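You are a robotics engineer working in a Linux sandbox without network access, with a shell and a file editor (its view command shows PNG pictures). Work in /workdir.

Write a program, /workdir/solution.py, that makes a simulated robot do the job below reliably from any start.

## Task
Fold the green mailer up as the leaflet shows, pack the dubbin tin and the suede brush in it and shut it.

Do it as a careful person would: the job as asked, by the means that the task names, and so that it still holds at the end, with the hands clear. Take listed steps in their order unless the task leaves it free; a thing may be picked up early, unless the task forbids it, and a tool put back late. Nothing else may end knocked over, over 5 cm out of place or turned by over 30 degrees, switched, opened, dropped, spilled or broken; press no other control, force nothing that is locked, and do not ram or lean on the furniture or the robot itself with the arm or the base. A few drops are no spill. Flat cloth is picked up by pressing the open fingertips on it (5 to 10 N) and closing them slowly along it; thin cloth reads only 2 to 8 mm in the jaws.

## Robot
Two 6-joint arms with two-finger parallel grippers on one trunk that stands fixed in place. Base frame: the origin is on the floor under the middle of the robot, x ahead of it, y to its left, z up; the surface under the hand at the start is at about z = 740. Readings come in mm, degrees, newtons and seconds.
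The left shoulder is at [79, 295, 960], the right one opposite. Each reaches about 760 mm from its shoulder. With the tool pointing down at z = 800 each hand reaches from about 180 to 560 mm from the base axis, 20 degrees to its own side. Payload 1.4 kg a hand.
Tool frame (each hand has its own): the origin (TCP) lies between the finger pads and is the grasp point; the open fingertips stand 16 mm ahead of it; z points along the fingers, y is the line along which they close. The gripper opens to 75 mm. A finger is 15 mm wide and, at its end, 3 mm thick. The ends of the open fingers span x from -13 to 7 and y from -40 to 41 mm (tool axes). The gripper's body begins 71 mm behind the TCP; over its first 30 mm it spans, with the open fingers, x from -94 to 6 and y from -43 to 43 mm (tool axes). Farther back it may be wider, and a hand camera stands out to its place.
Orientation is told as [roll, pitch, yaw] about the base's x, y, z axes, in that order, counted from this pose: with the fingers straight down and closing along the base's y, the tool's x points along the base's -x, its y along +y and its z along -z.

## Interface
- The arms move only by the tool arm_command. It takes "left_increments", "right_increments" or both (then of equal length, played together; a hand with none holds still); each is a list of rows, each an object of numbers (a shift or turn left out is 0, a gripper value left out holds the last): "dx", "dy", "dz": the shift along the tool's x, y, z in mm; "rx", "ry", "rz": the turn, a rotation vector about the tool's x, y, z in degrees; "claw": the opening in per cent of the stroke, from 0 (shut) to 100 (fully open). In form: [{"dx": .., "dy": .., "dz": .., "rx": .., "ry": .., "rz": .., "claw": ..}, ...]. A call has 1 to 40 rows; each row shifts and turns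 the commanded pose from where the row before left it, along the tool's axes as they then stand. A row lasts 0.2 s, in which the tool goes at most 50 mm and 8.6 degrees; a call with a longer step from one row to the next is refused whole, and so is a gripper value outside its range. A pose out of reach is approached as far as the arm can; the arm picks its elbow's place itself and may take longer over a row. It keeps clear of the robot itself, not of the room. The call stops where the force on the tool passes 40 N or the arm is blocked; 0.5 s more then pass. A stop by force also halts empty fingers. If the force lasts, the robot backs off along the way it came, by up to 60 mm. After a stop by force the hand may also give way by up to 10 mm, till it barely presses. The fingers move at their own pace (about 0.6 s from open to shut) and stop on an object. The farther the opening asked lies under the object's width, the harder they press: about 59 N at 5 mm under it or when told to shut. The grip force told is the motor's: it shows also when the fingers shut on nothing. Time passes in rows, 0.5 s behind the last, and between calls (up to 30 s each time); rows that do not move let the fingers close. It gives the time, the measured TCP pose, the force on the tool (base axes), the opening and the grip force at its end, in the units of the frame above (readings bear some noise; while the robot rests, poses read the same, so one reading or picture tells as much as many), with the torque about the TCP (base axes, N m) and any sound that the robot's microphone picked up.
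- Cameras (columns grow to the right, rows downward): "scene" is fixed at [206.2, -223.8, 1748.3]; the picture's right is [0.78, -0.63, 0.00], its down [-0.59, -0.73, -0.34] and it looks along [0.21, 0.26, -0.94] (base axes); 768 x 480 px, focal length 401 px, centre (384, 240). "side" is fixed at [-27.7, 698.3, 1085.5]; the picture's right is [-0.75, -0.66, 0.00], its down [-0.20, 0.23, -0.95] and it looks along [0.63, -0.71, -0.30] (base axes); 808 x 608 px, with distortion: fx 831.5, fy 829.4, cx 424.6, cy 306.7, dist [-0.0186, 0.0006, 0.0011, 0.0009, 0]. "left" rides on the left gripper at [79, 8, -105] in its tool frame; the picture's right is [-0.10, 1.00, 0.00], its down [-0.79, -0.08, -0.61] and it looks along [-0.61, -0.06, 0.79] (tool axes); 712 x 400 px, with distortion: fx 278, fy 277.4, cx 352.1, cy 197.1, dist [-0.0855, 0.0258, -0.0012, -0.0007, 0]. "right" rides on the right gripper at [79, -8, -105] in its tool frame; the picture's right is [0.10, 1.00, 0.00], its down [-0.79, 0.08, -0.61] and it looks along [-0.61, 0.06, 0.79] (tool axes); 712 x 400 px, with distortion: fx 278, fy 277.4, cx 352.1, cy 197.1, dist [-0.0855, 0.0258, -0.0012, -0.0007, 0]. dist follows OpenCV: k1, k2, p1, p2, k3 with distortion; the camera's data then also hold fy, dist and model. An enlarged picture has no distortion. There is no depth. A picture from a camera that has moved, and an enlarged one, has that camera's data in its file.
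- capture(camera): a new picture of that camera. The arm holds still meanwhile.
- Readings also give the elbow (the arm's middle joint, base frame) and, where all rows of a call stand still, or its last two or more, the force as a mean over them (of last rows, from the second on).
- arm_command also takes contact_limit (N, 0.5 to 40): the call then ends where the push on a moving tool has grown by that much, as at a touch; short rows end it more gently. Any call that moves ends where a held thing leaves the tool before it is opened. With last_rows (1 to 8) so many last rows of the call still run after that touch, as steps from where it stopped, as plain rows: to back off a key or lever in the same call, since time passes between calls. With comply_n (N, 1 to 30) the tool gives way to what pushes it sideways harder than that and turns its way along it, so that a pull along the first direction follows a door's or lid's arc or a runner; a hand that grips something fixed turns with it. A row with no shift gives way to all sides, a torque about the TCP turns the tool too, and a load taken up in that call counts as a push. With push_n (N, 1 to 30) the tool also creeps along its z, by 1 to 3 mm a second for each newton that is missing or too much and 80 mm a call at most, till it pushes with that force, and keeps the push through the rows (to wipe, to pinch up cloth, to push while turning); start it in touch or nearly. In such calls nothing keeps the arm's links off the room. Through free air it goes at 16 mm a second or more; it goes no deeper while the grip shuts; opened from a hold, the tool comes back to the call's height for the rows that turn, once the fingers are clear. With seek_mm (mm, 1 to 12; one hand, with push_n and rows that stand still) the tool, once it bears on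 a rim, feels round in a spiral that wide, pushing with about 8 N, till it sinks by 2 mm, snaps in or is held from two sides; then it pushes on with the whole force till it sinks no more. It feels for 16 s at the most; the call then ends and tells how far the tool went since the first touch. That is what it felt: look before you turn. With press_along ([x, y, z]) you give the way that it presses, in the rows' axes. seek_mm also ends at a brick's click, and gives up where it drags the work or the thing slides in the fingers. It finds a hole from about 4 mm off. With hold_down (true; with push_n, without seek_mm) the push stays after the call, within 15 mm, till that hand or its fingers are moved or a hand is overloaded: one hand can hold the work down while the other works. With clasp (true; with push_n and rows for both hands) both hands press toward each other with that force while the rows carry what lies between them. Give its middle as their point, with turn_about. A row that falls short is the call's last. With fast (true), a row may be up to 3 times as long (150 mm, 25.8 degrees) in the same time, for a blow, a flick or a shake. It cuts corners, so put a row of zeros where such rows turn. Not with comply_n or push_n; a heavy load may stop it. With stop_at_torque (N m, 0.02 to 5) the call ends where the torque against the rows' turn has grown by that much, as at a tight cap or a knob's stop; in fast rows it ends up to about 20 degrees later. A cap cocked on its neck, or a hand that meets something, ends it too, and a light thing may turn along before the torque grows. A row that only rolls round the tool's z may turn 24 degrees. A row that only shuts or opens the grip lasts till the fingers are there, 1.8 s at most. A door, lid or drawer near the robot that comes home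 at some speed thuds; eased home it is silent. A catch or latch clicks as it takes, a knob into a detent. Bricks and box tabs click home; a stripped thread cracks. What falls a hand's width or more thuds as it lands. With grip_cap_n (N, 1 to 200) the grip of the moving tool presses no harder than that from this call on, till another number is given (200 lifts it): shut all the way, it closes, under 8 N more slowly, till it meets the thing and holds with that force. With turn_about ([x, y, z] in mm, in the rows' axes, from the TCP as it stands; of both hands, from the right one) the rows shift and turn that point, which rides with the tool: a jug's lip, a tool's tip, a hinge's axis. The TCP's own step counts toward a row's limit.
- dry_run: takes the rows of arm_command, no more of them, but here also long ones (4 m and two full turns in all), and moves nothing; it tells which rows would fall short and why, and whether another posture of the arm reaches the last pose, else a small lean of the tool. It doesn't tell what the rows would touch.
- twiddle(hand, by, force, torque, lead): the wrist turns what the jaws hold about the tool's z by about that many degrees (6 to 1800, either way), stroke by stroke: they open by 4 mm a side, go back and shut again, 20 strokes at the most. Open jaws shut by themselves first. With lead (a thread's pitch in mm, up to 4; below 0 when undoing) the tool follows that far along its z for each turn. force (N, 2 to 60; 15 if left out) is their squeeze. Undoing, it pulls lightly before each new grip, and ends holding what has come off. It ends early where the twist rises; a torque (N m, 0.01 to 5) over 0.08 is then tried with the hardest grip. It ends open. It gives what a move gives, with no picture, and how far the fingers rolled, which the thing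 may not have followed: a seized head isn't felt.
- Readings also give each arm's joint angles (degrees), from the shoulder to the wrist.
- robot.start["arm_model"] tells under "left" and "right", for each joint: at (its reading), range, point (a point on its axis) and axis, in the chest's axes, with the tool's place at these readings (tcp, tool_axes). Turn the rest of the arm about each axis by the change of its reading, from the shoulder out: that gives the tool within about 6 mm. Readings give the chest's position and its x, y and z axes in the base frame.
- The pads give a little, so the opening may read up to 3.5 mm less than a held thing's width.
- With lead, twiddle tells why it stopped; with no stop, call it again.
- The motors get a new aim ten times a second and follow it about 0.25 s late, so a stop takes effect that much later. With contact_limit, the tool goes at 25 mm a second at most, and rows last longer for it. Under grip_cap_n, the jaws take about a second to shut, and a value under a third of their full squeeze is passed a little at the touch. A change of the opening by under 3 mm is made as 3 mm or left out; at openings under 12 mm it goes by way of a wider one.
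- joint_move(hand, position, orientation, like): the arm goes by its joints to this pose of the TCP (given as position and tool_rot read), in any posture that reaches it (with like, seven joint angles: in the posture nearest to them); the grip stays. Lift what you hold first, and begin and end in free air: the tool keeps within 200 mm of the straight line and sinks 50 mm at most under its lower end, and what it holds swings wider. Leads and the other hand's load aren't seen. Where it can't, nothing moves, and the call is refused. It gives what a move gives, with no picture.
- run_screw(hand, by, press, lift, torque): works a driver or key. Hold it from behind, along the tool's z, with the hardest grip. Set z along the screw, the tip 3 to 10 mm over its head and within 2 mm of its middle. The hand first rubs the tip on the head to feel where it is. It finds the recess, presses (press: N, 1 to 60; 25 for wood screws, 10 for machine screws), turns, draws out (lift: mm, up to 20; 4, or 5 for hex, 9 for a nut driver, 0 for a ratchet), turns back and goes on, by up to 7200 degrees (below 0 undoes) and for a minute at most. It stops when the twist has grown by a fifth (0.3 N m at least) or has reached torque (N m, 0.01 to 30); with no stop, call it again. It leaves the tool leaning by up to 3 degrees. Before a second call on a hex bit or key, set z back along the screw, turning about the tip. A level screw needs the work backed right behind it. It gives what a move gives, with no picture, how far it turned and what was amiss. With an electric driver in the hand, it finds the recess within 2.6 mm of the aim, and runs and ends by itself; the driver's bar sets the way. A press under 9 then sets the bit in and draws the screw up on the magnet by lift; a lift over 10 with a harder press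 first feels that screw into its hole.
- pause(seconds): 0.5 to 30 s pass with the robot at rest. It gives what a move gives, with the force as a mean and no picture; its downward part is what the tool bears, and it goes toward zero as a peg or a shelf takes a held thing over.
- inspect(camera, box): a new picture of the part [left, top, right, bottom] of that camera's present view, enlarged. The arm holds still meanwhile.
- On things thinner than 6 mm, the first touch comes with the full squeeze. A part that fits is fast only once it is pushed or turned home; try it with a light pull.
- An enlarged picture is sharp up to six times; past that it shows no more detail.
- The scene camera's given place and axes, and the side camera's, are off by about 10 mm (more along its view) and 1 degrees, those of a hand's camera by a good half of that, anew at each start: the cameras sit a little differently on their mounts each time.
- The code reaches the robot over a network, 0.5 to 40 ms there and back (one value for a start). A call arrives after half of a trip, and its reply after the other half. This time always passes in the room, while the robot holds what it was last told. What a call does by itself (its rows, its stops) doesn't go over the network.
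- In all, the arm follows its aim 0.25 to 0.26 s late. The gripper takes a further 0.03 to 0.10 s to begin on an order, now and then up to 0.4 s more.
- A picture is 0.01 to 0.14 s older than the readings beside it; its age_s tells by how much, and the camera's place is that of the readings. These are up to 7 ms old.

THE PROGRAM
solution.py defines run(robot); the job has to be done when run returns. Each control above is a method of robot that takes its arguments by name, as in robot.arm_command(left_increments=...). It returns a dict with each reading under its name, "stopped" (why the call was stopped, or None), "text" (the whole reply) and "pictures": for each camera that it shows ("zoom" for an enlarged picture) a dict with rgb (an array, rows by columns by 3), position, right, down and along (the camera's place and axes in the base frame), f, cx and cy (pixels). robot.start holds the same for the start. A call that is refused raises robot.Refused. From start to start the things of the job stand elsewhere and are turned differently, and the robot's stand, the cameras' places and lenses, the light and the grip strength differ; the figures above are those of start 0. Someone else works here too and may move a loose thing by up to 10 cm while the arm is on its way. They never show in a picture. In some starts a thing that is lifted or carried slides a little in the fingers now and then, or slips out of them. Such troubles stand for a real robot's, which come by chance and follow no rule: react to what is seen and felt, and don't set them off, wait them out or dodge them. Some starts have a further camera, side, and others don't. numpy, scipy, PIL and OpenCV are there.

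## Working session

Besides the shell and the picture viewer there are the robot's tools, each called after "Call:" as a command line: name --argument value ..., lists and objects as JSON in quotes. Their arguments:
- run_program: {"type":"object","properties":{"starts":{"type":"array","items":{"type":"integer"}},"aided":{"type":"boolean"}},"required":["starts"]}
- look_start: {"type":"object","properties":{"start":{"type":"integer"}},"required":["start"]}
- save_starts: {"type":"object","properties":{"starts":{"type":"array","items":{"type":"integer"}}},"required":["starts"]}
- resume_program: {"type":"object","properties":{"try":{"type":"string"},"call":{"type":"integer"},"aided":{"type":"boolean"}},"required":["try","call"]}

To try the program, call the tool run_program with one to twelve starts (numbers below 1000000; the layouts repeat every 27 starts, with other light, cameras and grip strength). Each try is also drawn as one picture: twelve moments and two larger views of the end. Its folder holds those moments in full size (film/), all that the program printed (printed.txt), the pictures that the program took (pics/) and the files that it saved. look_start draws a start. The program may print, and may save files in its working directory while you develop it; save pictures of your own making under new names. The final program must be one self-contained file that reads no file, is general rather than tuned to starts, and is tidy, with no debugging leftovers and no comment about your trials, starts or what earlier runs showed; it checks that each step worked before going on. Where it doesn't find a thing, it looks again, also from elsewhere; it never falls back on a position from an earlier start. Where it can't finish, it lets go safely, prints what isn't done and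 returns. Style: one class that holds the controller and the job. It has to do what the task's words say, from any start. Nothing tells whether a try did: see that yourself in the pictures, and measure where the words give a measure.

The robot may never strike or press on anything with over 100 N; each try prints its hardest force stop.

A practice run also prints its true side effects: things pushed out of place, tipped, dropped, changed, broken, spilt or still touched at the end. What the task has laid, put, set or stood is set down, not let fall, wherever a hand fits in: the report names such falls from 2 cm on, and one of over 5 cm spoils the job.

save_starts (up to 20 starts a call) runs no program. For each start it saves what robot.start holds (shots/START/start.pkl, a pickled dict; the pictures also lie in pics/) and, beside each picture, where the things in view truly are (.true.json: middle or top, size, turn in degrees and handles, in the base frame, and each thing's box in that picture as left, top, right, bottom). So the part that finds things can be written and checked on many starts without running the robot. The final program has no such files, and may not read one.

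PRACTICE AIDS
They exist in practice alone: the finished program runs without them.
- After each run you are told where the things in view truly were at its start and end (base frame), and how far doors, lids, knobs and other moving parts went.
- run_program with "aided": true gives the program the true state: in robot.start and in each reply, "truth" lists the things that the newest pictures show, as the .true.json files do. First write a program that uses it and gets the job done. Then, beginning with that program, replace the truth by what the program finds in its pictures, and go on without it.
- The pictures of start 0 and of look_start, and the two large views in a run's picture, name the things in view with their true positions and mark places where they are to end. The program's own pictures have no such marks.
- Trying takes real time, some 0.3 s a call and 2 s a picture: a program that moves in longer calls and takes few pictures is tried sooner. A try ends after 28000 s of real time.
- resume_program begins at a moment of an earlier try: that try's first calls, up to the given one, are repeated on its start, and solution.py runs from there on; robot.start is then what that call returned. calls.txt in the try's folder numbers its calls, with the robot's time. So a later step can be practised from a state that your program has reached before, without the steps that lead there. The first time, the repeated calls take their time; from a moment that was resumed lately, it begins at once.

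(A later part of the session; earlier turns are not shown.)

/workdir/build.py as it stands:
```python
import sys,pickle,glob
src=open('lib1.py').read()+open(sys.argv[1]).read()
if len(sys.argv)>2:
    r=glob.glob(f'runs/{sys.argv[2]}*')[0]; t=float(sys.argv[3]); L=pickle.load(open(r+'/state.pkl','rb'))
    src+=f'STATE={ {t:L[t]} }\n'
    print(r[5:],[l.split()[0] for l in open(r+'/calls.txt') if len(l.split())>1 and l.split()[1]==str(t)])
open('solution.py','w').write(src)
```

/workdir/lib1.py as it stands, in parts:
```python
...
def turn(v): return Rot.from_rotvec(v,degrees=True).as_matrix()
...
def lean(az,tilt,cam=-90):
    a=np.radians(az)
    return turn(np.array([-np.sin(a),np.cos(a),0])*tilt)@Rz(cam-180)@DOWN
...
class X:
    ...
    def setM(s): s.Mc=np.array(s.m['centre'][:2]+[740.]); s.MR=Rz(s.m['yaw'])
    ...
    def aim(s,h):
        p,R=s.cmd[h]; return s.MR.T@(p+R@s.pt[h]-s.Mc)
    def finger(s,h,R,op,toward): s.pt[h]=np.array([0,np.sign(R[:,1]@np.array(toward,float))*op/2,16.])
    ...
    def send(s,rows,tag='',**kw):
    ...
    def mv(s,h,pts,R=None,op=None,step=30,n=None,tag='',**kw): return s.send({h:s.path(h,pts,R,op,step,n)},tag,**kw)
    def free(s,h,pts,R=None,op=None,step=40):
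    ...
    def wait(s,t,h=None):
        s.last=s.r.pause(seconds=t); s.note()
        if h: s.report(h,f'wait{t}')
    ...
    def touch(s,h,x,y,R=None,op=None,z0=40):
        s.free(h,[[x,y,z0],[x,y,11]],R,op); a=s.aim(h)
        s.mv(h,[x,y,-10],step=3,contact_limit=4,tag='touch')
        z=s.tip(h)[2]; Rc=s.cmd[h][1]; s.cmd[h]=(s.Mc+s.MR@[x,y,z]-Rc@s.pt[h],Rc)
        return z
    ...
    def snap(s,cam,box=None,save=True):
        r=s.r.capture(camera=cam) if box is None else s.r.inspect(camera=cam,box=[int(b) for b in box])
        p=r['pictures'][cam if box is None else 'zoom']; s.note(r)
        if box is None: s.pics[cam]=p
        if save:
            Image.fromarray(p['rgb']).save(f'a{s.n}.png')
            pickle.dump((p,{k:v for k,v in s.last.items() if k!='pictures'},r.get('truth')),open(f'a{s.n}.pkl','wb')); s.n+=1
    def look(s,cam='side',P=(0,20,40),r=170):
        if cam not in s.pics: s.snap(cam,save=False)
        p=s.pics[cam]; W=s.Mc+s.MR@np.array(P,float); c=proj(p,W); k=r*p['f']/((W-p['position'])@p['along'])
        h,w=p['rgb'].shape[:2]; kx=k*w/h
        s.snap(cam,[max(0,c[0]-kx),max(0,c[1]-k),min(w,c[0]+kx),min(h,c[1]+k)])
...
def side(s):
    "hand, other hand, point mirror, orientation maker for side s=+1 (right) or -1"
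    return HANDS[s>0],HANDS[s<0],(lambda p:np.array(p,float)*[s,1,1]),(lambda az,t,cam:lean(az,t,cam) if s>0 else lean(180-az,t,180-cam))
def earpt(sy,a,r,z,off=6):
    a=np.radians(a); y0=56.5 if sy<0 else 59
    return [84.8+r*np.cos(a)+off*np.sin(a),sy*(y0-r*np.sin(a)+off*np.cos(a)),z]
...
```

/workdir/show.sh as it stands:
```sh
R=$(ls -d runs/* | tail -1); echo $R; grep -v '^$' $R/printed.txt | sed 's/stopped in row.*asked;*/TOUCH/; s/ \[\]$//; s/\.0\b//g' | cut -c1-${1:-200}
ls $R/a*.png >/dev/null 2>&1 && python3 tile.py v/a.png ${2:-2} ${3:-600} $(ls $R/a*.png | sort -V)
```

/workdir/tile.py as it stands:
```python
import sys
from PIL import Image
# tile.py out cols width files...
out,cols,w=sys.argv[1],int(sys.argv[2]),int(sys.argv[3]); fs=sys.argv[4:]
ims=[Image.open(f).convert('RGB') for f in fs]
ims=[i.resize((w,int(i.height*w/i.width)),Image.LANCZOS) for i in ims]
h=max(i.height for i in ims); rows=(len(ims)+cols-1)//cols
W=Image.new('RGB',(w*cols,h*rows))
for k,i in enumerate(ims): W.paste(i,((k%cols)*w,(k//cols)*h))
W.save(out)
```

```bash
cd /workdir; sh show.sh
```

```text
runs/035_start1
restored
resync left [ 4.2 -1.   5.3] [ 0.7 -1.   0.4]
[145.3] down l at 4 -57 34.5 e(-4 0 -2) F(-0 -1 1) op34 | F=84 B=78 lid=-2 tuck=-6 lfe=-4 rfe=-4 lbe=-1 rbe=-1 M=(445,74,741,-176,0) 
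[148.8] grip l at 0 -56 32.5 e(-0 -1 0) F(-1 -1 1) op2 | F=83 lid=-3 M=(444,74,742,-179,0) 
[151.4] turn l at 56 -11 31.6 e(1 3 3) F(-3 0 2) op3 | F=82 B=74 M=(428,41,742,-137,0) 
[152.9] open l at 55 -10 31.6 e(2 2 3) F(1 -0 -0) op34 | M=(429,41,742,-136,0) 
[154] up l at 52 -5 110 e(5 -3 5) F(0 0 -1) op34 |  
[163.7] down l at -1 -61 32.3 e(1 4 1) F(-0 -1 2) op34 |  
[167.2] grip l at -1 -57 31.9 e(1 -0 1) F(-0 -1 1) op2 | B=73 M=(431,36,742,-139,0) 
[169.9] turn l at 74 -9 34.8 e(4 -5 0) F(-0 -3 1) op2 | F=80 LO=1 M=(431,-6,743,-91,1) 
[171.4] open l at 76 -13 33.9 e(2 -1 1) F(1 2 1) op34 | M=(429,-3,742,-91,0) 
[172.5] up l at 76 -11 107.8 e(2 -4 7) F(1 0 -2) op34 |  
resync right [5.  0.2 4.6] [-0.4 -0.8 -0.7]
give [-18.1 -23.4 -21.8]
[185.5] hold l at -49 -4 1.5 e(-14 -20 -14) F(-3 -3 24) op0 | M=(429,-3,741,-91,0) 
[191] f90 r at 106 -48 14.4 e(-15 24 4) F(10 -6 6) op0 | F=102 rfe=21 RO=-3 RT=2 M=(430,-3,742,-91,1)  other -3 -2 21
[192.3] fend r at 70 -48 16.2 e(-11 14 2) F(2 -0 1) op0 | rfe=20 RO=-2 M=(439,2,742,-86,0)  other -3 -1 19
[202.1] frel r at 107 -33 18.7 e(1 5 -1) F(-0 2 -1) op0 | F=91 rfe=8 RO=0 RT=1 M=(444,0,741,-83,0)  other -3 -1 21
resync right [-2.8 -6.9  1.1] [1.2 0.4 0.2]
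[208] b30 r at 122 46 17.8 e(-3 0 4) F(1 2 -0) op0 | F=84  other -3 -1 20
[209.3] b90 r at 93 27 14.7 e(-2 -1 3) F(1 3 -2) op0 |   other -2 -2 21
[210.8] bend r at 63 41 17.3 e(-4 -4 1) F(1 -1 1) op0 |   other -3 -2 20
[221.8] brel r at 152 8 88.8 e(-2 -8 1) F(-1 1 -1) op0 | M=(445,0,741,-83,0)  other -3 -2 21
END F=84 B=73 lid=-3 tuck=-6 lfe=-4 rfe=8 lbe=-1 rbe=-1 LO=1 RT=1 M=(445,0,741,-83,0)
```

View /workdir/v/a.png

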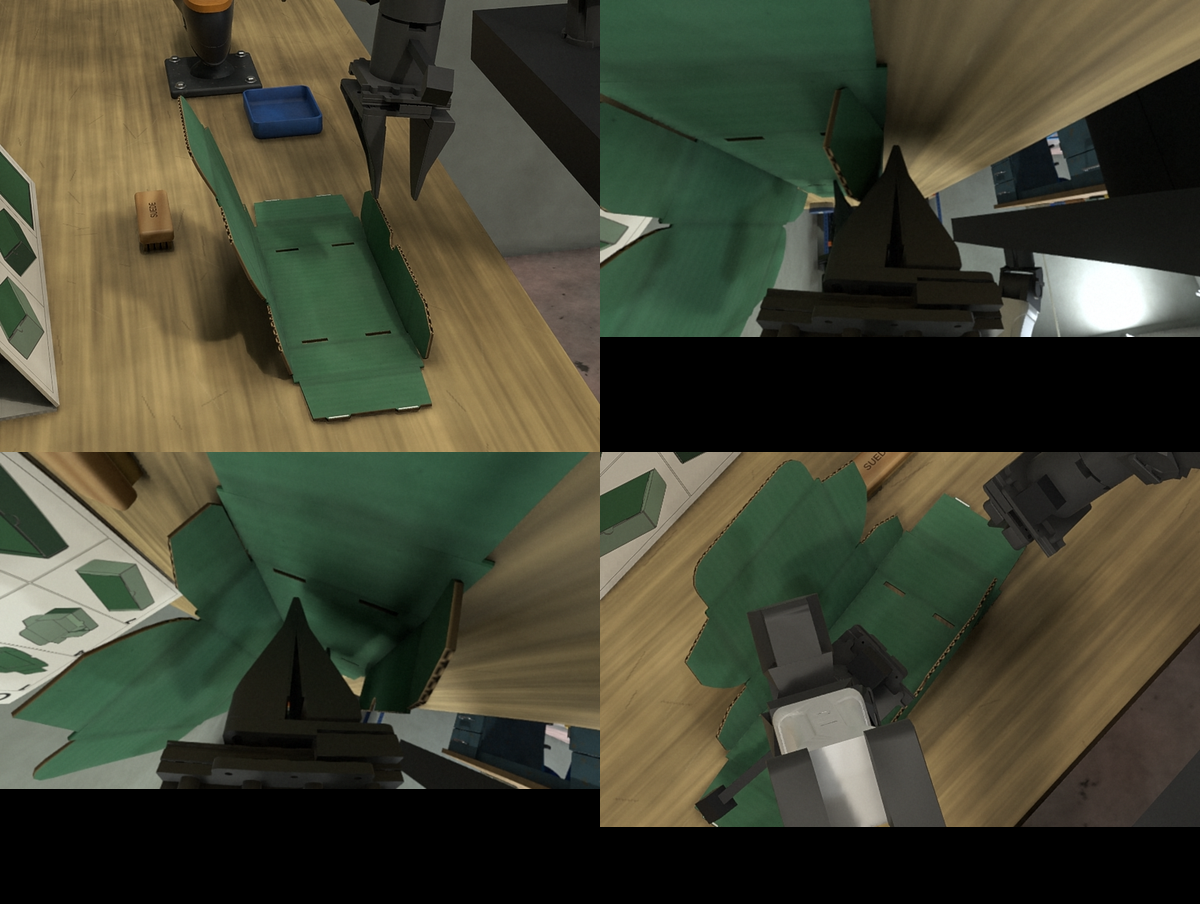

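```bash
cd /workdir
cat >> lib1.py <<'E'
def ears(d,s,end=150):
    h,o,P,L=side(s); d.pt[h]=TIP
    d.free(h,[P([150,-75,110]),P([124,-74,60]),P([124,-72,14])],L(-55,42,0),0); d.snap(h,save=False); d.setM()
    for a,az in ((0,-55),(30,-45),(60,-25),(90,0),(120,20),(end,30)):
        d.mv(h,P(earpt(-1,a,37,13,3)),L(az,42,0),step=10,tag=f'f{a}')
    d.snap(h); d.wait(8)
    d.mv(h,[P(earpt(-1,a,38,18)) for a in (120,90,60)],L(0,42,0),step=20,tag='frel')
    d.free(h,[P([160,0,30]),P([165,82,25]),P([126,82,24])],L(-15,45,0))
    for a,az,z in ((0,-15,20),(30,-10,15),(60,-10,13),(90,-15,13),(120,-25,13),(end,-35,13)):
        d.mv(h,P(earpt(1,a,37,z,3)),L(az,44,0),step=10,tag=f'b{a}')
    d.snap(h); d.wait(8)
    d.mv(h,[P(earpt(1,a,38,18)) for a in (120,90)]+[P([130,10,30]),P([150,0,90])],step=20,tag='brel')
E
cat > e5.py <<'E'
def go(d):
    d.snap('left',save=False); d.setM()
    ears(d,1); d.look('scene',(0,20,40),170)
E
python3 build.py e5.py 035 185.5
```

```text
035_start1 ['121']
```

Call:
resume_program --try "035_start1" --call 121 --aided true

```text
start 1: the program ran to its end; ended at 227 s after 27 calls; force stops 0; side effects: care box is still touched; picture: runs/036_start1/film.png
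truly, at the start (base frame, mm): green mailer middle [440.0, 87.0, 741.0], turned -177.0 degrees; dubbin tin middle [496.0, 318.0, 750.0], turned -97.0 degrees; green mailer inside top [440.0, 83.0, 743.0], turned -177.0 degrees; suede brush middle [582.0, -161.0, 752.0], turned -90.0 degrees; boot stud middle [458.0, -550.0, 870.0], turned -90.0 degrees; scrap tray middle [410.0, -415.0, 752.0], turned -90.0 degrees; worn stud middle [502.0, -550.0, 866.0], turned -90.0 degrees; green mailer tuck flap middle [453.0, -140.0, 741.0], turned to -0.0 degrees (shut 90.0, open 0.0); green mailer right lid wing middle [355.0, -74.0, 741.0], turned to 0.0 degrees (shut 90.0, open 0.0); green mailer right front ear middle [328.0, 157.0, 741.0], turned to -0.0 degrees (shut 90.0, open 0.0); green mailer lid middle [449.0, -67.0, 741.0], turned to -0.0 degrees (shut 90.0, open 0.0)
truly, at the end (base frame, mm): green mailer middle [439.0, 2.0, 741.0], turned -85.0 degrees; dubbin tin middle [496.0, 318.0, 750.0], turned -97.0 degrees; green mailer inside top [443.0, 2.0, 743.0], turned -85.0 degrees; suede brush middle [582.0, -161.0, 752.0], turned -90.0 degrees; green mailer left outer wall middle [428.0, 114.0, 742.0], turned to 0.8 degrees (shut 90.0, open 0.0); green mailer left front ear middle [369.0, 104.0, 764.0], turned to -4.3 degrees (shut 90.0, open 0.0); green mailer front wall middle [380.0, -4.0, 765.0], turned to 77.6 degrees (shut 90.0, open 0.0); green mailer left back ear middle [487.0, 115.0, 764.0], turned to -1.2 degrees (shut 90.0, open 0.0); green mailer back wall middle [497.0, 7.0, 766.0], turned to 79.1 degrees (shut 90.0, open 0.0); green mailer left wall top middle [426.0, 142.0, 742.0], turned to -0.0 degrees (shut 90.0, open 0.0); green mailer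 right front ear middle [402.0, -107.0, 767.0], turned to 32.0 degrees (shut 90.0, open 0.0); green mailer right inner wall middle [455.0, -166.0, 742.0], turned to 0.1 degrees (shut 90.0, open 0.0); green mailer right wall top middle [452.0, -138.0, 742.0], turned to 0.1 degrees (shut 90.0, open 0.0); green mailer right outer wall middle [449.0, -111.0, 742.0], turned to 0.0 degrees (shut 90.0, open 0.0); green mailer left inner wall middle [423.0, 169.0, 743.0], turned to 0.0 degrees (shut 90.0, open 0.0); green mailer left lid wing middle [499.0, 102.0, 842.0], turned to -0.3 degrees (shut 90.0, open 0.0)
truly, parts that move: green mailer tuck flap turns from 90 (shut) to 0 (open) degrees: -0 at the start, -6.3 to -0 on the way, -6.3 at the end; green mailer right lid wing turns from 90 (shut) to 0 (open) degrees: 0 at the start, 0 to 7.2 on the way, 5 at the end; green mailer right front ear turns from 90 (shut) to 0 (open) degrees: -0 at the start, -4.3 to 82.9 on the way, 32 at the end; green mailer lid turns from 90 (shut) to 0 (open) degrees: -0 at the start, -2.8 to -0 on the way, -2.7 at the end; green mailer front wall turns from 90 (shut) to 0 (open) degrees: 84 at the start, 76.3 to 84 on the way, 77.6 at the end; green mailer back wall turns from 90 (shut) to 0 (open) degrees: 78.5 at the start, 71.2 to 91.4 on the way, 79.1 at the end; green mailer left outer wall turns from 90 (shut) to 0 (open) degrees: 0.1 at the start, 0 to 1.1 on the way, 0.8 at the end; green mailer left front ear turns from 90 (shut) to 0 (open) degrees: -4.3 at the start, -4.3 to -4.3 on the way, -4.3 at the end
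```

```bash
cd /workdir; sh show.sh 200 3 450
```

```text
runs/036_start1
restored
[189.9] f0 r at 123 -62 15.5 e(-1 2 -3) F(1 -1 1) op0 | F=80 B=73 lid=-3 lfe=-4 rfe=-1 lbe=-1 rbe=-1 LO=1 M=(430,-3,741,-91,0)  other -2 -2 19
[190.8] f30 r at 121 -43 15.7 e(-3 2 -3) F(1 -2 1) op0 | F=84 rfe=28  other -2 -2 20
[192] f60 r at 110 -27 15.3 e(-4 1 -2) F(2 -2 1) op0 | rfe=59  other -2 -3 20
[193.3] f90 r at 90 -8 18.3 e(-2 -11 -5) F(0 0 2) op0 | F=76 rfe=83  other -3 -2 20
[194.4] f120 r at 70 -17 14.7 e(-1 -6 -2) F(0 -2 1) op0 | F=78 rfe=43  other -2 -2 20
[195.4] f150 r at 55 -33 15.6 e(-0 -2 -3) F(1 -3 0) op0 | B=71  other -2 -3 21
[205.8] frel r at 111 -29 15.9 e(-2 3 2) F(-0 2 -2) op0 | rfe=29  other -3 -3 21
resync right [-3.1 -5.3  2.5] [1.1 0.5 0.2]
[210.9] b0 r at 125 70 20.1 e(-4 -8 -0) F(1 2 0) op0 | B=72 rbe=4  other -3 -2 20
[211.8] b30 r at 124 63 18.4 e(-6 -20 -3) F(2 3 2) op0 | B=77 rbe=9  other -2 -2 20
[212.8] b60 r at 114 42 15.4 e(-8 -14 -2) F(11 3 6) op0 | B=91 rfe=32 rbe=36 rw=7 M=(432,-2,741,-89,0)  other -3 -3 21
[213.7] b90 r at 90 21 11 e(-2 1 2) F(-0 1 0) op0 | B=81 rbe=70 rw=5 M=(439,2,741,-85,0)  the left forearm leant on something, up to 8 N other -3 -3 22
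[214.6] b120 r at 72 24 10.2 e(-3 2 3) F(-1 0 0) op0 | B=79 rbe=38  other -4 -2 19
[215.5] b150 r at 56 36 9.4 e(-2 1 4) F(0 -0 1) op0 |   other -4 -3 23
[226.8] brel r at 152 6 89.7 e(-2 -6 0) F(-0 -1 -1) op0 |   other -4 -2 20
END F=78 B=79 lid=-3 lfe=-4 rfe=32 lbe=-1 rbe=38 LO=1 rw=5 M=(439,2,741,-85,0)
```

View /workdir/v/a.png

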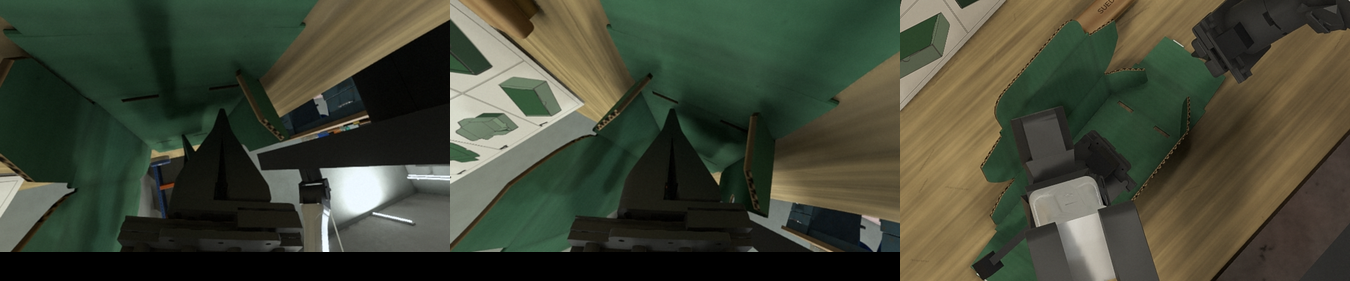

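```bash
cd /workdir
cat >> lib1.py <<'E'
def ears(d,s,end=150):
    h,o,P,L=side(s); d.pt[h]=TIP; U=L(-35,44,0)
    d.free(h,[P([150,-75,110]),P([120,-76,60]),P([118,-74,17])],U,0); d.snap(h,save=False); d.setM()
    d.mv(h,[P([115,-44,17]),P([98,-33,18]),P([80,-31,19])],step=10,tag='f1')
    d.mv(h,P([72,-34,19]),L(28,44,0),step=10,tag='f2')
    d.mv(h,P([54,-38,19]),step=10,tag='f3')
    d.snap(h); d.wait(8)
    d.mv(h,[P([90,-25,19]),P([125,-15,25])],step=20,tag='frel')
    d.free(h,[P([160,0,30]),P([165,96,20]),P([122,96,13])],U)
    d.mv(h,P([118,60,13]),step=10,tag='b1')
    d.mv(h,[P([100,42,15]),P([80,38,18])],step=10,tag='b2')
    d.mv(h,P([54,39,19]),step=10,tag='b3')
    d.snap(h); d.wait(8)
    d.mv(h,[P([90,30,19]),P([130,10,30]),P([150,0,90])],step=20,tag='brel')
E
python3 build.py e5.py 035 185.5
```

```text
035_start1 ['121']
```

Call:
resume_program --try "035_start1" --call 121 --aided true

```text
start 1: the program ran to its end; ended at 222 s after 19 calls; force stops 0; side effects: care box is still touched; picture: runs/037_start1/film.png
truly, at the start (base frame, mm): green mailer middle [440.0, 87.0, 741.0], turned -177.0 degrees; dubbin tin middle [496.0, 318.0, 750.0], turned -97.0 degrees; green mailer inside top [440.0, 83.0, 743.0], turned -177.0 degrees; suede brush middle [582.0, -161.0, 752.0], turned -90.0 degrees; boot stud middle [458.0, -550.0, 870.0], turned -90.0 degrees; scrap tray middle [410.0, -415.0, 752.0], turned -90.0 degrees; worn stud middle [502.0, -550.0, 866.0], turned -90.0 degrees; green mailer tuck flap middle [453.0, -140.0, 741.0], turned to -0.0 degrees (shut 90.0, open 0.0); green mailer right lid wing middle [355.0, -74.0, 741.0], turned to 0.0 degrees (shut 90.0, open 0.0); green mailer right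 front ear middle [328.0, 157.0, 741.0], turned to -0.0 degrees (shut 90.0, open 0.0); green mailer lid middle [449.0, -67.0, 741.0], turned to -0.0 degrees (shut 90.0, open 0.0)
truly, at the end (base frame, mm): green mailer middle [436.0, 0.0, 741.0], turned -89.0 degrees; dubbin tin middle [496.0, 318.0, 750.0], turned -97.0 degrees; green mailer inside top [440.0, 0.0, 743.0], turned -89.0 degrees; suede brush middle [582.0, -161.0, 752.0], turned -90.0 degrees; green mailer left outer wall middle [433.0, 113.0, 742.0], turned to 0.7 degrees (shut 90.0, open 0.0); green mailer left front ear middle [370.0, 107.0, 763.0], turned to -4.3 degrees (shut 90.0, open 0.0); green mailer front wall middle [374.0, -1.0, 764.0], turned to 71.7 degrees (shut 90.0, open 0.0); green mailer left back ear middle [494.0, 110.0, 764.0], turned to -1.2 degrees (shut 90.0, open 0.0); green mailer back wall middle [496.0, 2.0, 765.0], turned to 73.0 degrees (shut 90.0, open 0.0); green mailer left wall top middle [432.0, 141.0, 742.0], turned to -0.0 degrees (shut 90.0, open 0.0); green mailer right inner wall middle [440.0, -168.0, 742.0], turned to 0.0 degrees (shut 90.0, open 0.0); green mailer right wall top middle [439.0, -141.0, 742.0], turned to 0.4 degrees (shut 90.0, open 0.0); green mailer right front ear middle [399.0, -85.0, 771.0], turned to 92.4 degrees (shut 90.0, open 0.0); green mailer right outer wall middle [438.0, -113.0, 741.0], turned to -0.0 degrees (shut 90.0, open 0.0); green mailer left inner wall middle [431.0, 168.0, 743.0], turned to 0.0 degrees (shut 90.0, open 0.0); green mailer right back ear middle [476.0, -87.0, 770.0], turned to 82.0 degrees (shut 90.0, open 0.0)
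truly, parts that move: green mailer tuck flap turns from 90 (shut) to 0 (open) degrees: -0 at the start, -0 to -0 on the way, -0 at the end; green mailer right lid wing turns from 90 (shut) to 0 (open) degrees: 0 at the start, 0 to 0 on the way, -0 at the end; green mailer right front ear turns from 90 (shut) to 0 (open) degrees: -0 at the start, -4.3 to 155.8 on the way, 92.4 at the end; green mailer lid turns from 90 (shut) to 0 (open) degrees: -0 at the start, -2.7 to -0 on the way, -2.7 at the end; green mailer left outer wall turns from 90 (shut) to 0 (open) degrees: 1 at the start, 0.7 to 1 on the way, 0.7 at the end; green mailer left front ear turns from 90 (shut) to 0 (open) degrees: -4.3 at the start, -4.3 to -4.3 on the way, -4.3 at the end; green mailer front wall turns from 90 (shut) to 0 (open) degrees: 80.5 at the start, 71.7 to 92.6 on the way, 71.7 at the end; green mailer left back ear turns from 90 (shut) to 0 (open) degrees: -1.2 at the start, -1.2 to -1.2 on the way, -1.2 at the end
```

```bash
cd /workdir; sh show.sh 200 3 450
```

```text
runs/037_start1
restored
[191.1] f1 r at 92 -35 17.8 e(-12 4 1) F(15 -8 14) op0 | F=93 B=73 lid=-3 lfe=-4 rfe=82 lbe=-1 rbe=-1 LO=1 M=(430,-2,741,-91,0)  other -2 -2 18
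[193] f2 r at 93 -44 17.4 e(-21 10 2) F(8 -3 3) op0 | M=(436,0,741,-88,0)  other -3 -3 21
[193.9] f3 r at 59 -40 19.2 e(-5 2 -0) F(0 -1 0) op0 | F=72 rfe=155 M=(436,0,741,-89,0)  other -3 -2 20
[204] frel r at 123 -13 29 e(2 -2 -4) F(1 -2 1) op0 | rfe=92  other -3 -3 20
[208.3] b1 r at 120 63 15.9 e(-2 -3 -3) F(2 1 2) op0 | B=95 rbe=20  other -2 -2 20
[210] b2 r at 84 39 19.2 e(-4 -1 -1) F(2 -1 1) op0 | B=91 rbe=96  other -3 -3 20
[211.1] b3 r at 54 36 21.8 e(0 3 -3) F(3 -3 2) op0 | B=73 rbe=138  other -3 -2 20
[222.2] brel r at 151 1 91.4 e(-1 -1 -1) F(-1 -1 -1) op0 | rbe=82  other -4 -2 20
END F=72 B=73 lid=-3 lfe=-4 rfe=92 lbe=-1 rbe=82 LO=1 M=(436,0,741,-89,0)
```

View /workdir/v/a.png

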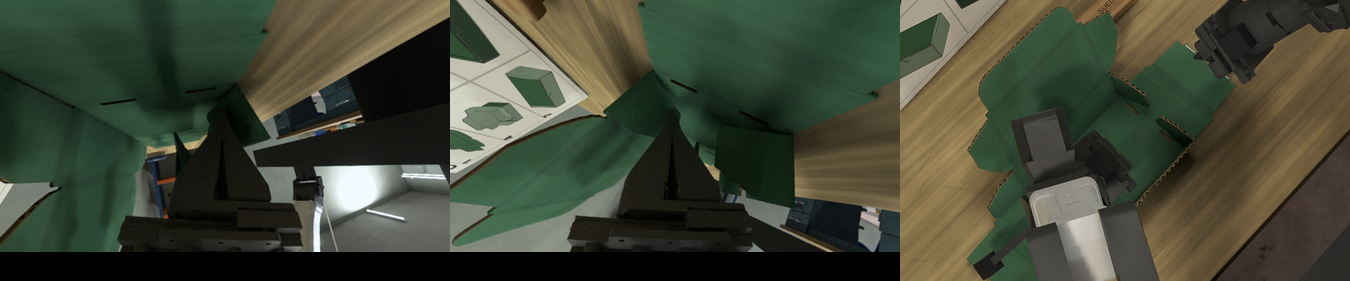

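```bash
cd /workdir
cat >> lib1.py <<'E'
def wl(s,out,back=22):
    "hand for the side wall: camera toward the robot, top leaning out by out"
    return turn([0,s*out,0])@lean(-90,back,-90)
def wall1(d,s):
    h,o,P,L=side(s); R=wl(s,8); d.finger(h,R,75,(s,0,0))
    d.free(h,[P([198,0,120]),P([198,0,50])],R,75); d.snap(h,save=False); d.setM()
    z=d.touch(h,s*198,0,R,75); pre=14
    d.mv(h,[P([198,0,z-1]),P([189.8-pre,0,z-1])],[R,wl(s,12)],step=5,tag='load')
    for A in ((10,20,30),(40,50,60),(70,80)):
        d.mv(h,[P([141+(49-pre*(1-a/110))*np.cos(np.radians(a)),0,z+(49-pre*a/90)*np.sin(np.radians(a))]) for a in A],n=1,tag='lift')
    d.mv(h,[P([170,0,35]),P([215,0,40]),P([225,0,90])],tag='off'); return z
def wall2(d,s,z):
    h,o,P,L=side(s); d.pt[h]=TIP
    d.free(h,[P([215,0,70]),P([200,0,12])],wl(s,50),0)
    W=lambda a,r:P([88.2+r*np.cos(np.radians(a)),0,z+1+r*np.sin(np.radians(a))])
    d.mv(h,[W(3,80),W(4,64)],step=10,tag='in')
    d.mv(h,[W(15,58),W(28,52)],step=10,tag='up')
    d.mv(h,[W(40,42),W(65,38),W(92,38)],wl(s,45),step=10,tag='up'); d.snap(h); d.wait(6)
    d.mv(h,[P([130,0,38]),P([175,0,36])],tag='rel')
def wall3(d,s,z):
    h,o,P,L=side(s)
    def go(x,z,t,op,tag,**k):
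        R=wl(s,t); old=d.aim(h); d.finger(h,R,op,(s,0,0)); d.mv(h,P([x,0,z]),R,op,step=8,tag=tag,**k)
    go(165,37,35,46,'pre'); go(120,37,35,46,'a'); go(89,37,35,46,'b'); d.snap(h)
    go(89,36,18,44,'c'); go(89,32,3,36,'d'); d.snap(h); go(89,20,0,28,'e'); go(89,13,0,20,'f'); d.snap(h)
    d.pt[h]=TIP; d.mv(h,P([85,0,13]),op=0,n=6,grip_cap_n=25,tag='pinch'); d.snap(h); d.wait(2,h)
    d.mv(h,d.aim(h),op=30,n=4,tag='open'); d.mv(h,d.aim(h)+[0,0,70],tag='up'); d.snap(h)
E
cat > e5.py <<'E'
def go(d):
    d.snap('left',save=False); d.setM()
    z=wall1(d,1); wall2(d,1,z); wall3(d,1,z)
E
python3 build.py e5.py 037 222.2
```

```text
037_start1 ['138', '139', '140']
```

Call:
resume_program --try "037_start1" --call 139 --aided true

```text
start 1: the program ran to its end; ended at 269 s after 35 calls; force stops 3, the hardest at 52 N; side effects: care box is still touched; picture: runs/038_start1/film.png
truly, at the start (base frame, mm): green mailer middle [440.0, 87.0, 741.0], turned -177.0 degrees; dubbin tin middle [496.0, 318.0, 750.0], turned -97.0 degrees; green mailer inside top [440.0, 83.0, 743.0], turned -177.0 degrees; suede brush middle [582.0, -161.0, 752.0], turned -90.0 degrees; boot stud middle [458.0, -550.0, 870.0], turned -90.0 degrees; scrap tray middle [410.0, -415.0, 752.0], turned -90.0 degrees; worn stud middle [502.0, -550.0, 866.0], turned -90.0 degrees; green mailer tuck flap middle [453.0, -140.0, 741.0], turned to -0.0 degrees (shut 90.0, open 0.0); green mailer right lid wing middle [355.0, -74.0, 741.0], turned to 0.0 degrees (shut 90.0, open 0.0); green mailer right front ear middle [328.0, 157.0, 741.0], turned to -0.0 degrees (shut 90.0, open 0.0); green mailer lid middle [449.0, -67.0, 741.0], turned to -0.0 degrees (shut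 90.0, open 0.0)
truly, at the end (base frame, mm): green mailer middle [438.0, 56.0, 742.0], turned -90.0 degrees; dubbin tin middle [496.0, 318.0, 750.0], turned -97.0 degrees; green mailer inside top [442.0, 56.0, 743.0], turned -90.0 degrees; suede brush middle [582.0, -161.0, 752.0], turned -90.0 degrees; green mailer front wall middle [377.0, 56.0, 764.0], turned to 71.7 degrees (shut 90.0, open 0.0); green mailer back wall middle [499.0, 56.0, 765.0], turned to 72.0 degrees (shut 90.0, open 0.0); green mailer right inner wall middle [439.0, -111.0, 747.0], turned to 3.7 degrees (shut 90.0, open 0.0); green mailer right wall top middle [438.0, -85.0, 742.0], turned to 6.6 degrees (shut 90.0, open 0.0); green mailer right front ear middle [399.0, -28.0, 771.0], turned to 92.1 degrees (shut 90.0, open 0.0); green mailer right back ear middle [477.0, -32.0, 771.0], turned to 81.7 degrees (shut 90.0, open 0.0); green mailer right outer wall middle [438.0, -57.0, 742.0], turned to -0.0 degrees (shut 90.0, open 0.0); green mailer right lid wing middle [525.0, -38.0, 838.0], turned to -0.0 degrees (shut 90.0, open 0.0); green mailer left outer wall middle [438.0, 169.0, 742.0], turned to 0.1 degrees (shut 90.0, open 0.0); green mailer lid middle [525.0, 57.0, 837.0], turned to -2.3 degrees (shut 90.0, open 0.0); green mailer left front ear middle [375.0, 164.0, 763.0], turned to -4.3 degrees (shut 90.0, open 0.0); green mailer left back ear middle [499.0, 165.0, 763.0], turned to -1.2 degrees (shut 90.0, open 0.0)
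truly, parts that move: green mailer tuck flap turns from 90 (shut) to 0 (open) degrees: -0 at the start, -0 to -0 on the way, -0 at the end; green mailer right lid wing turns from 90 (shut) to 0 (open) degrees: 0 at the start, 0 to 0 on the way, -0 at the end; green mailer right front ear turns from 90 (shut) to 0 (open) degrees: -0 at the start, -4.3 to 155.8 on the way, 92.1 at the end; green mailer lid turns from 90 (shut) to 0 (open) degrees: -0 at the start, -2.7 to -0 on the way, -2.3 at the end; green mailer left outer wall turns from 90 (shut) to 0 (open) degrees: 1 at the start, 0 to 1 on the way, 0.1 at the end; green mailer left front ear turns from 90 (shut) to 0 (open) degrees: -4.3 at the start, -4.3 to -4.3 on the way, -4.3 at the end; green mailer front wall turns from 90 (shut) to 0 (open) degrees: 80.5 at the start, 71.7 to 92.6 on the way, 71.7 at the end; green mailer left back ear turns from 90 (shut) to 0 (open) degrees: -1.2 at the start, -1.2 to -1.2 on the way, -1.2 at the end
```

```bash
cd /workdir; sh show.sh 200 3 450
```

```text
runs/038_start1
restored
resync right [ 3.1 -2.9  2.8] [ 0.2 -0.9  0.7]
[230.6] touch r at 195 1 3.7 e(3 -1 -14) F(0 -2 1) op75 | F=72 B=73 lfe=-4 rfe=92 lbe=-1 rbe=82 LO=1 M=(436,0,741,-89,0) stopped i other -3 -2 21
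[232.3] load r at 185 0 3.1 e(-10 -0 -0) F(5 -3 4) op75 |   other -3 -2 20
[233.4] lift r at 184 1 22.4 e(-9 -1 3) F(4 0 -1) op75 | RO=6 RT=4 RI=4  other -3 -1 21
[234.5] lift r at 178 1 34.6 e(-16 -1 3) F(6 0 0) op75 | RO=7 RT=11 RI=10  other -4 -1 22
[235.5] lift r at 166 1 39.7 e(-17 -1 0) F(5 -2 2) op75 | RO=3 RT=28 RI=22  other -4 -1 20
[237] off r at 221 5 89.3 e(4 -5 1) F(-1 -1 -2) op75 | RT=10 RI=6 lid=-2  other -4 -2 20
[239.4]  r at 201 -4 22.2 e(-1 4 -10) F(1 1 -1) op45 | RO=0 stopped i stops so far: 1, the hardest at 52 N other -3 -3 9
[240.8] in r at 189 0 21.8 e(-37 -0 -13) F(1 1 1) op45 |  stopped i stops so far: 2, the hardest at 52 N
[242.1] up r at 173 0 22.1 e(-39 -0 7) F(-1 -0 0) op45 |  stopped i stops so far: 3, the hardest at 52 N other -1 -2 4
[244.7] up r at 89 -7 37.4 e(-2 7 5) F(1 -0 -1) op45 | B=72 LO=0 RO=7 RT=15 RI=10 M=(437,61,742,-91,0)  stops so far: 3, the hardest at 52 N
[252.7] rel r at 178 4 34.8 e(-3 -4 1) F(0 -3 1) op45 | RO=1 RT=10 RI=7 M=(438,61,741,-90,0)  stops so far: 3, the hardest at 52 N
[254] pre r at 162 -0 36.1 e(3 0 1) F(1 0 -2) op45 |   stops so far: 3, the hardest at 52 N
[255.8] a r at 121 -3 35.5 e(-1 3 2) F(0 -2 0) op45 |   stops so far: 3, the hardest at 52 N
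[257.1] b r at 90 -5 37.5 e(-1 5 -0) F(1 -2 2) op45 |   stops so far: 3, the hardest at 52 N
[258.4] c r at 83 0 38.3 e(6 -0 -2) F(1 -2 1) op45 |   stops so far: 3, the hardest at 52 N
[259.6] d r at 82 -0 33.6 e(7 0 -2) F(2 -2 1) op36 |   stops so far: 3, the hardest at 52 N
[260.9] e r at 86 -1 19.9 e(3 1 0) F(2 -0 1) op27 |   stops so far: 3, the hardest at 52 N
[261.9] f r at 89 -3 13.7 e(0 3 -1) F(-1 -0 2) op20 |   stops so far: 3, the hardest at 52 N
[263.8] pinch r at 85 -5 10.4 e(0 5 3) F(-2 1 -0) op0 | RO=0 RT=8 RI=6  stops so far: 3, the hardest at 52 N
[266.5] wait2 r at 85 -4 10.5 e(-0 4 2) F(-1 1 -0) op0 |   stops so far: 3, the hardest at 52 N
[268] open r at 85 -3 10.6 e(0 3 2) F(-0 1 -0) op30 | RT=5 RI=4 M=(438,56,742,-90,0)  stops so far: 3, the hardest at 52 N
[269.2] up r at 83 3 78.7 e(2 -3 4) F(0 -1 -0) op30 | RT=7  stops so far: 3, the hardest at 52 N
END F=72 B=72 lfe=-4 rfe=92 lbe=-1 rbe=82 RT=7 RI=4 lid=-2 M=(438,56,742,-90,0)
```

View /workdir/v/a.png

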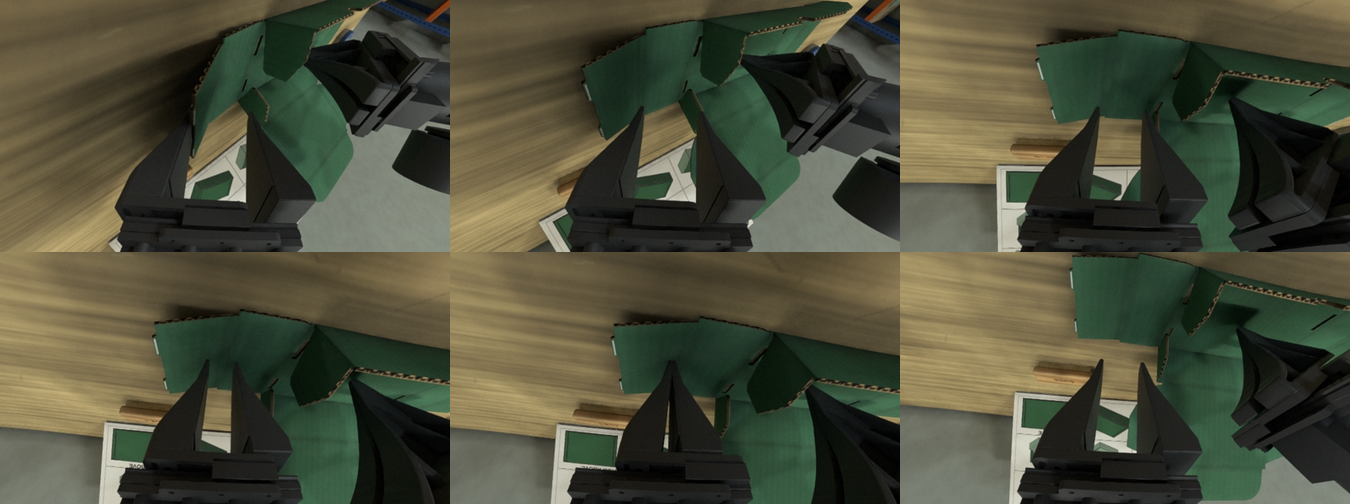

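```bash
cd /workdir
cat >> lib1.py <<'E'
def jaws(d,h,op,**k):
    d.send({h:[{'claw':op/.75}]},'jaws',**k)
def wall1(d,s):
    h,o,P,L=side(s); R=wl(s,8); d.finger(h,R,75,(s,0,0))
    d.free(h,[P([198,0,120]),P([198,0,50])],R,75); d.snap(h,save=False); d.setM()
    z=d.touch(h,s*198,0,R,75); pre=14
    d.mv(h,[P([198,0,z-1]),P([189.8-pre,0,z-1])],[R,wl(s,12)],step=5,tag='load')
    d.mv(h,[P([174,0,z+12]),P([168,0,z+25]),P([156,0,z+35]),P([140,0,z+38])],step=6,tag='lift')
    d.mv(h,[P([128,0,z+36])],step=6,tag='lift')
    d.mv(h,[P([170,0,38]),P([205,0,45]),P([215,0,90])],tag='off'); jaws(d,h,0); return z
def wall2(d,s,z):
    h,o,P,L=side(s); d.pt[h]=TIP
    d.free(h,[P([215,0,60]),P([200,0,14])],wl(s,50),0)
    W=lambda a,r:P([88.2+r*np.cos(np.radians(a)),0,z+1+r*np.sin(np.radians(a))])
    d.mv(h,[W(3,80),W(4,62)],step=10,tag='in')
    d.mv(h,[W(15,56),W(28,50)],step=10,tag='up')
    d.mv(h,[W(40,42),W(65,38),W(95,38)],wl(s,45),step=10,tag='up'); d.snap(h); d.wait(6)
    d.mv(h,[P([130,0,38]),P([175,0,40])],tag='rel'); d.mv(h,P([160,0,55]),wl(s,35)); jaws(d,h,46)
E
python3 build.py e5.py 037 222.2
```

```text
037_start1 ['138', '139', '140']
```

Call:
resume_program --try "037_start1" --call 139 --aided true

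```text
start 1: the program ran to its end; ended at 278 s after 39 calls; force stops 0; side effects: care box is still touched; picture: runs/039_start1/film.png
truly, at the start (base frame, mm): green mailer middle [440.0, 87.0, 741.0], turned -177.0 degrees; dubbin tin middle [496.0, 318.0, 750.0], turned -97.0 degrees; green mailer inside top [440.0, 83.0, 743.0], turned -177.0 degrees; suede brush middle [582.0, -161.0, 752.0], turned -90.0 degrees; boot stud middle [458.0, -550.0, 870.0], turned -90.0 degrees; scrap tray middle [410.0, -415.0, 752.0], turned -90.0 degrees; worn stud middle [502.0, -550.0, 866.0], turned -90.0 degrees; green mailer tuck flap middle [453.0, -140.0, 741.0], turned to -0.0 degrees (shut 90.0, open 0.0); green mailer right lid wing middle [355.0, -74.0, 741.0], turned to 0.0 degrees (shut 90.0, open 0.0); green mailer right front ear middle [328.0, 157.0, 741.0], turned to -0.0 degrees (shut 90.0, open 0.0); green mailer lid middle [449.0, -67.0, 741.0], turned to -0.0 degrees (shut 90.0, open 0.0)
truly, at the end (base frame, mm): green mailer middle [441.0, 18.0, 741.0], turned -86.0 degrees; dubbin tin middle [496.0, 318.0, 750.0], turned -97.0 degrees; green mailer inside top [445.0, 19.0, 743.0], turned -86.0 degrees; suede brush middle [582.0, -161.0, 752.0], turned -90.0 degrees; green mailer left outer wall middle [434.0, 131.0, 742.0], turned to 0.2 degrees (shut 90.0, open 0.0); green mailer right inner wall middle [450.0, -118.0, 775.0], turned to 18.3 degrees (shut 90.0, open 0.0); green mailer right front ear middle [407.0, -70.0, 771.0], turned to 86.5 degrees (shut 90.0, open 0.0); green mailer front wall middle [380.0, 14.0, 764.0], turned to 70.7 degrees (shut 90.0, open 0.0); green mailer back wall middle [502.0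, 22.0, 765.0], turned to 72.7 degrees (shut 90.0, open 0.0); green mailer right back ear middle [485.0, -67.0, 770.0], turned to 82.0 degrees (shut 90.0, open 0.0); green mailer left front ear middle [372.0, 122.0, 763.0], turned to -4.3 degrees (shut 90.0, open 0.0); green mailer left back ear middle [495.0, 130.0, 763.0], turned to -1.2 degrees (shut 90.0, open 0.0); green mailer right outer wall middle [448.0, -94.0, 743.0], turned to 3.1 degrees (shut 90.0, open 0.0); green mailer right wall top middle [450.0, -119.0, 748.0], turned to 73.7 degrees (shut 90.0, open 0.0); green mailer left wall top middle [432.0, 159.0, 742.0], turned to -0.0 degrees (shut 90.0, open 0.0); green mailer right lid wing middle [533.0, -71.0, 838.0], turned to -0.0 degrees (shut 90.0, open 0.0)
truly, parts that move: green mailer tuck flap turns from 90 (shut) to 0 (open) degrees: -0 at the start, -0 to -0 on the way, -0 at the end; green mailer right lid wing turns from 90 (shut) to 0 (open) degrees: 0 at the start, 0 to 0 on the way, -0 at the end; green mailer right front ear turns from 90 (shut) to 0 (open) degrees: -0 at the start, -0 to 93 on the way, 86.5 at the end; green mailer lid turns from 90 (shut) to 0 (open) degrees: -0 at the start, -2.5 to -0 on the way, -2.5 at the end; green mailer left outer wall turns from 90 (shut) to 0 (open) degrees: 0.7 at the start, 0.2 to 0.7 on the way, 0.2 at the end; green mailer left front ear turns from 90 (shut) to 0 (open) degrees: -4.3 at the start, -4.3 to -4.3 on the way, -4.3 at the end; green mailer front wall turns from 90 (shut) to 0 (open) degrees: 71.7 at the start, 70.7 to 71.7 on the way, 70.7 at the end; green mailer left back ear turns from 90 (shut) to 0 (open) degrees: -1.2 at the start, -1.2 to -1.2 on the way, -1.2 at the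 end
```

```bash
cd /workdir; sh show.sh 200 3 450
```

```text
runs/039_start1
restored
resync right [ 2.1 -3.9  2.5] [ 0.3 -0.7  0.8]
[231.6] touch r at 198 -0 3.1 e(-0 0 -13) F(-1 1 4) op75 | F=72 B=73 lfe=-4 rfe=92 lbe=-1 rbe=82 LO=1 M=(436,0,741,-89,0) stopped i other -4 -2 21
[233.3] load r at 190 -1 2.7 e(-14 1 -1) F(4 -0 6) op75 |   other -3 -2 21
[236.3] lift r at 157 -1 40.6 e(-17 1 0) F(5 -3 3) op75 | RT=33 RI=32  other -2 -2 19
[237.4] lift r at 139 -0 39.1 e(-11 0 -0) F(4 -1 2) op75 | RO=7 RT=45  other -3 0 21
[239.1] off r at 211 6 89.4 e(4 -6 1) F(-0 -0 -1) op75 | RO=1 RT=19 RI=13  other -3 -1 20
[244.2] jaws r at 212 1 89.5 e(3 -1 0) F(-2 3 0) op0 |   other -2 -2 20
[249.2] in r at 151 3 11.2 e(-1 -3 -3) F(2 2 1) op0 | RT=31 RI=21 lid=-2  other -3 -2 20
[250.6] up r at 141 3 18.2 e(-8 -3 9) F(9 -0 -2) op0 | RO=12 RT=32 RI=17  other -3 -1 20
[252.3] up r at 109 12 26.2 e(-24 -12 16) F(12 0 3) op0 | LO=0 RO=16 RT=111 RI=15 M=(441,19,741,-86,0)  other -5 -3 18
[260.5] rel r at 174 3 36.9 e(1 -3 3) F(-0 0 -2) op0 | RO=1 RT=65 RI=13  other -5 -1 21
[261.5]  r at 153 2 55.7 e(7 -2 -1) F(0 -0 -1) op0 | M=(441,18,741,-86,0)  other -4 -1 20
[262.4] jaws r at 156 1 54.1 e(4 -1 1) F(-0 0 -0) op46 |   other -5 -1 20
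[263.3] pre r at 161 -2 38.5 e(4 2 -2) F(-1 -0 2) op46 |   other -5 -1 20
[265] a r at 119 -2 35.7 e(1 2 1) F(2 -3 0) op46 | RT=77 RI=14  other -4 -1 20
[266.4] b r at 92 -2 34.9 e(-3 2 2) F(3 -3 2) op46 | RO=7 RT=115 RI=20  other -5 -1 20
[267.7] c r at 82 7 40 e(7 -7 -4) F(2 -2 1) op43 | RO=2 RT=117 RI=21  other -4 -1 20
[268.9] d r at 82 6 34.7 e(7 -6 -3) F(2 -2 2) op38 | RO=0 RT=121 RI=22  other -5 -1 21
[270] e r at 84 4 21.5 e(5 -4 -2) F(1 -3 3) op28 | rbe=92 RT=135 RI=24  other -5 -1 20
[271.1] f r at 84 5 20 e(5 -5 -7) F(-2 -2 16) op22 | RT=131 RI=29  other -7 -2 22
[273.1] pinch r at 76 6 20.5 e(9 -6 -7) F(-4 -2 15) op22 | F=71 rfe=90 rbe=91 RT=124 RI=36 M=(441,18,742,-86,0)  other -7 -2 22
[275.9] wait2 r at 76 6 20.5 e(9 -6 -7) F(-4 -3 14) op22 | rbe=90 RT=122 RI=38 M=(441,18,741,-86,0)  other -6 -2 21
[277.2] open r at 77 6 18.4 e(8 -6 -5) F(-2 -2 6) op30 | rfe=93 rbe=93 RT=129 RI=33  other -6 -2 21
[278.3] up r at 82 6 80 e(3 -6 3) F(-0 0 -2) op30 | rfe=86 rbe=82 RO=3 RT=74 RI=18  other -5 -2 21
END F=71 B=73 lfe=-4 rfe=86 lbe=-1 rbe=82 RO=3 RT=74 RI=18 lid=-2 M=(441,18,741,-86,0)
```

View /workdir/v/a.png

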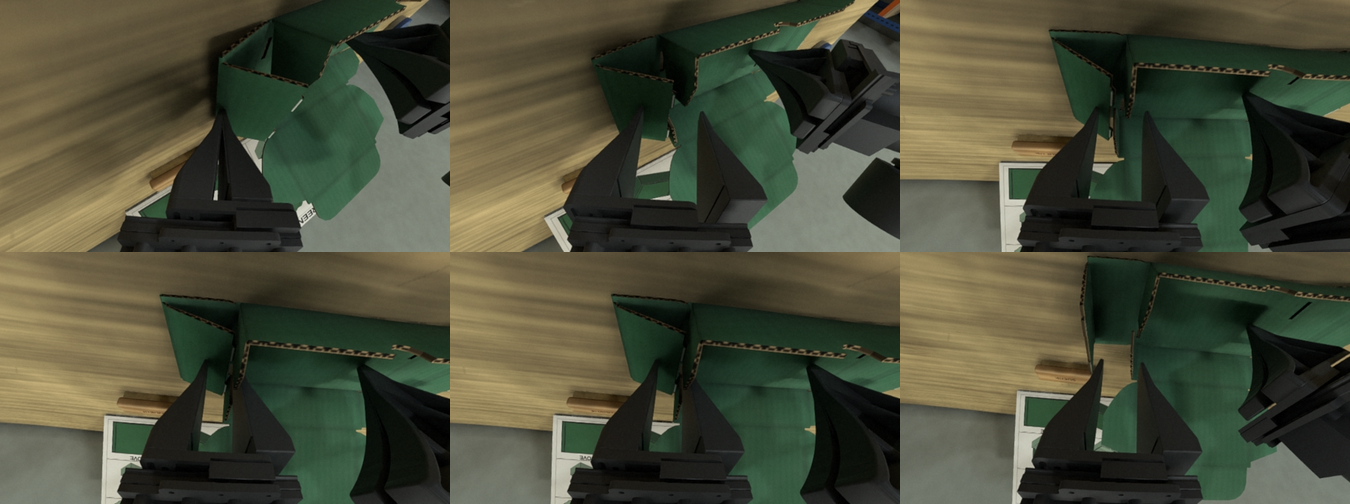

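```bash
cd /workdir
cat >> lib1.py <<'E'
def wall2(d,s,z):
    h,o,P,L=side(s); d.pt[h]=TIP
    d.free(h,[P([215,0,60]),P([200,0,14])],wl(s,52),0)
    W=lambda a,r:P([88.2+r*np.cos(np.radians(a)),0,z+1+r*np.sin(np.radians(a))])
    d.mv(h,[W(3,85),W(4,70)],step=10,tag='in')
    d.mv(h,[W(15,68),W(30,66)],step=10,tag='up')
    d.mv(h,[W(45,64),W(60,62)],wl(s,45),step=10,tag='up')
    d.mv(h,[W(78,60),W(95,58)],wl(s,40),step=10,tag='up'); d.snap(h); d.wait(6)
    d.mv(h,[P([130,0,58]),P([175,0,50])],tag='rel'); d.mv(h,P([160,0,55]),wl(s,35)); jaws(d,h,46)
E
cat > e5.py <<'E'
def go(d):
    d.snap('right',save=False); d.setM(); z=3.1
    wall2(d,1,z); wall3(d,1,z)
E
python3 build.py e5.py 039 244.2
```

```text
039_start1 ['152']
```

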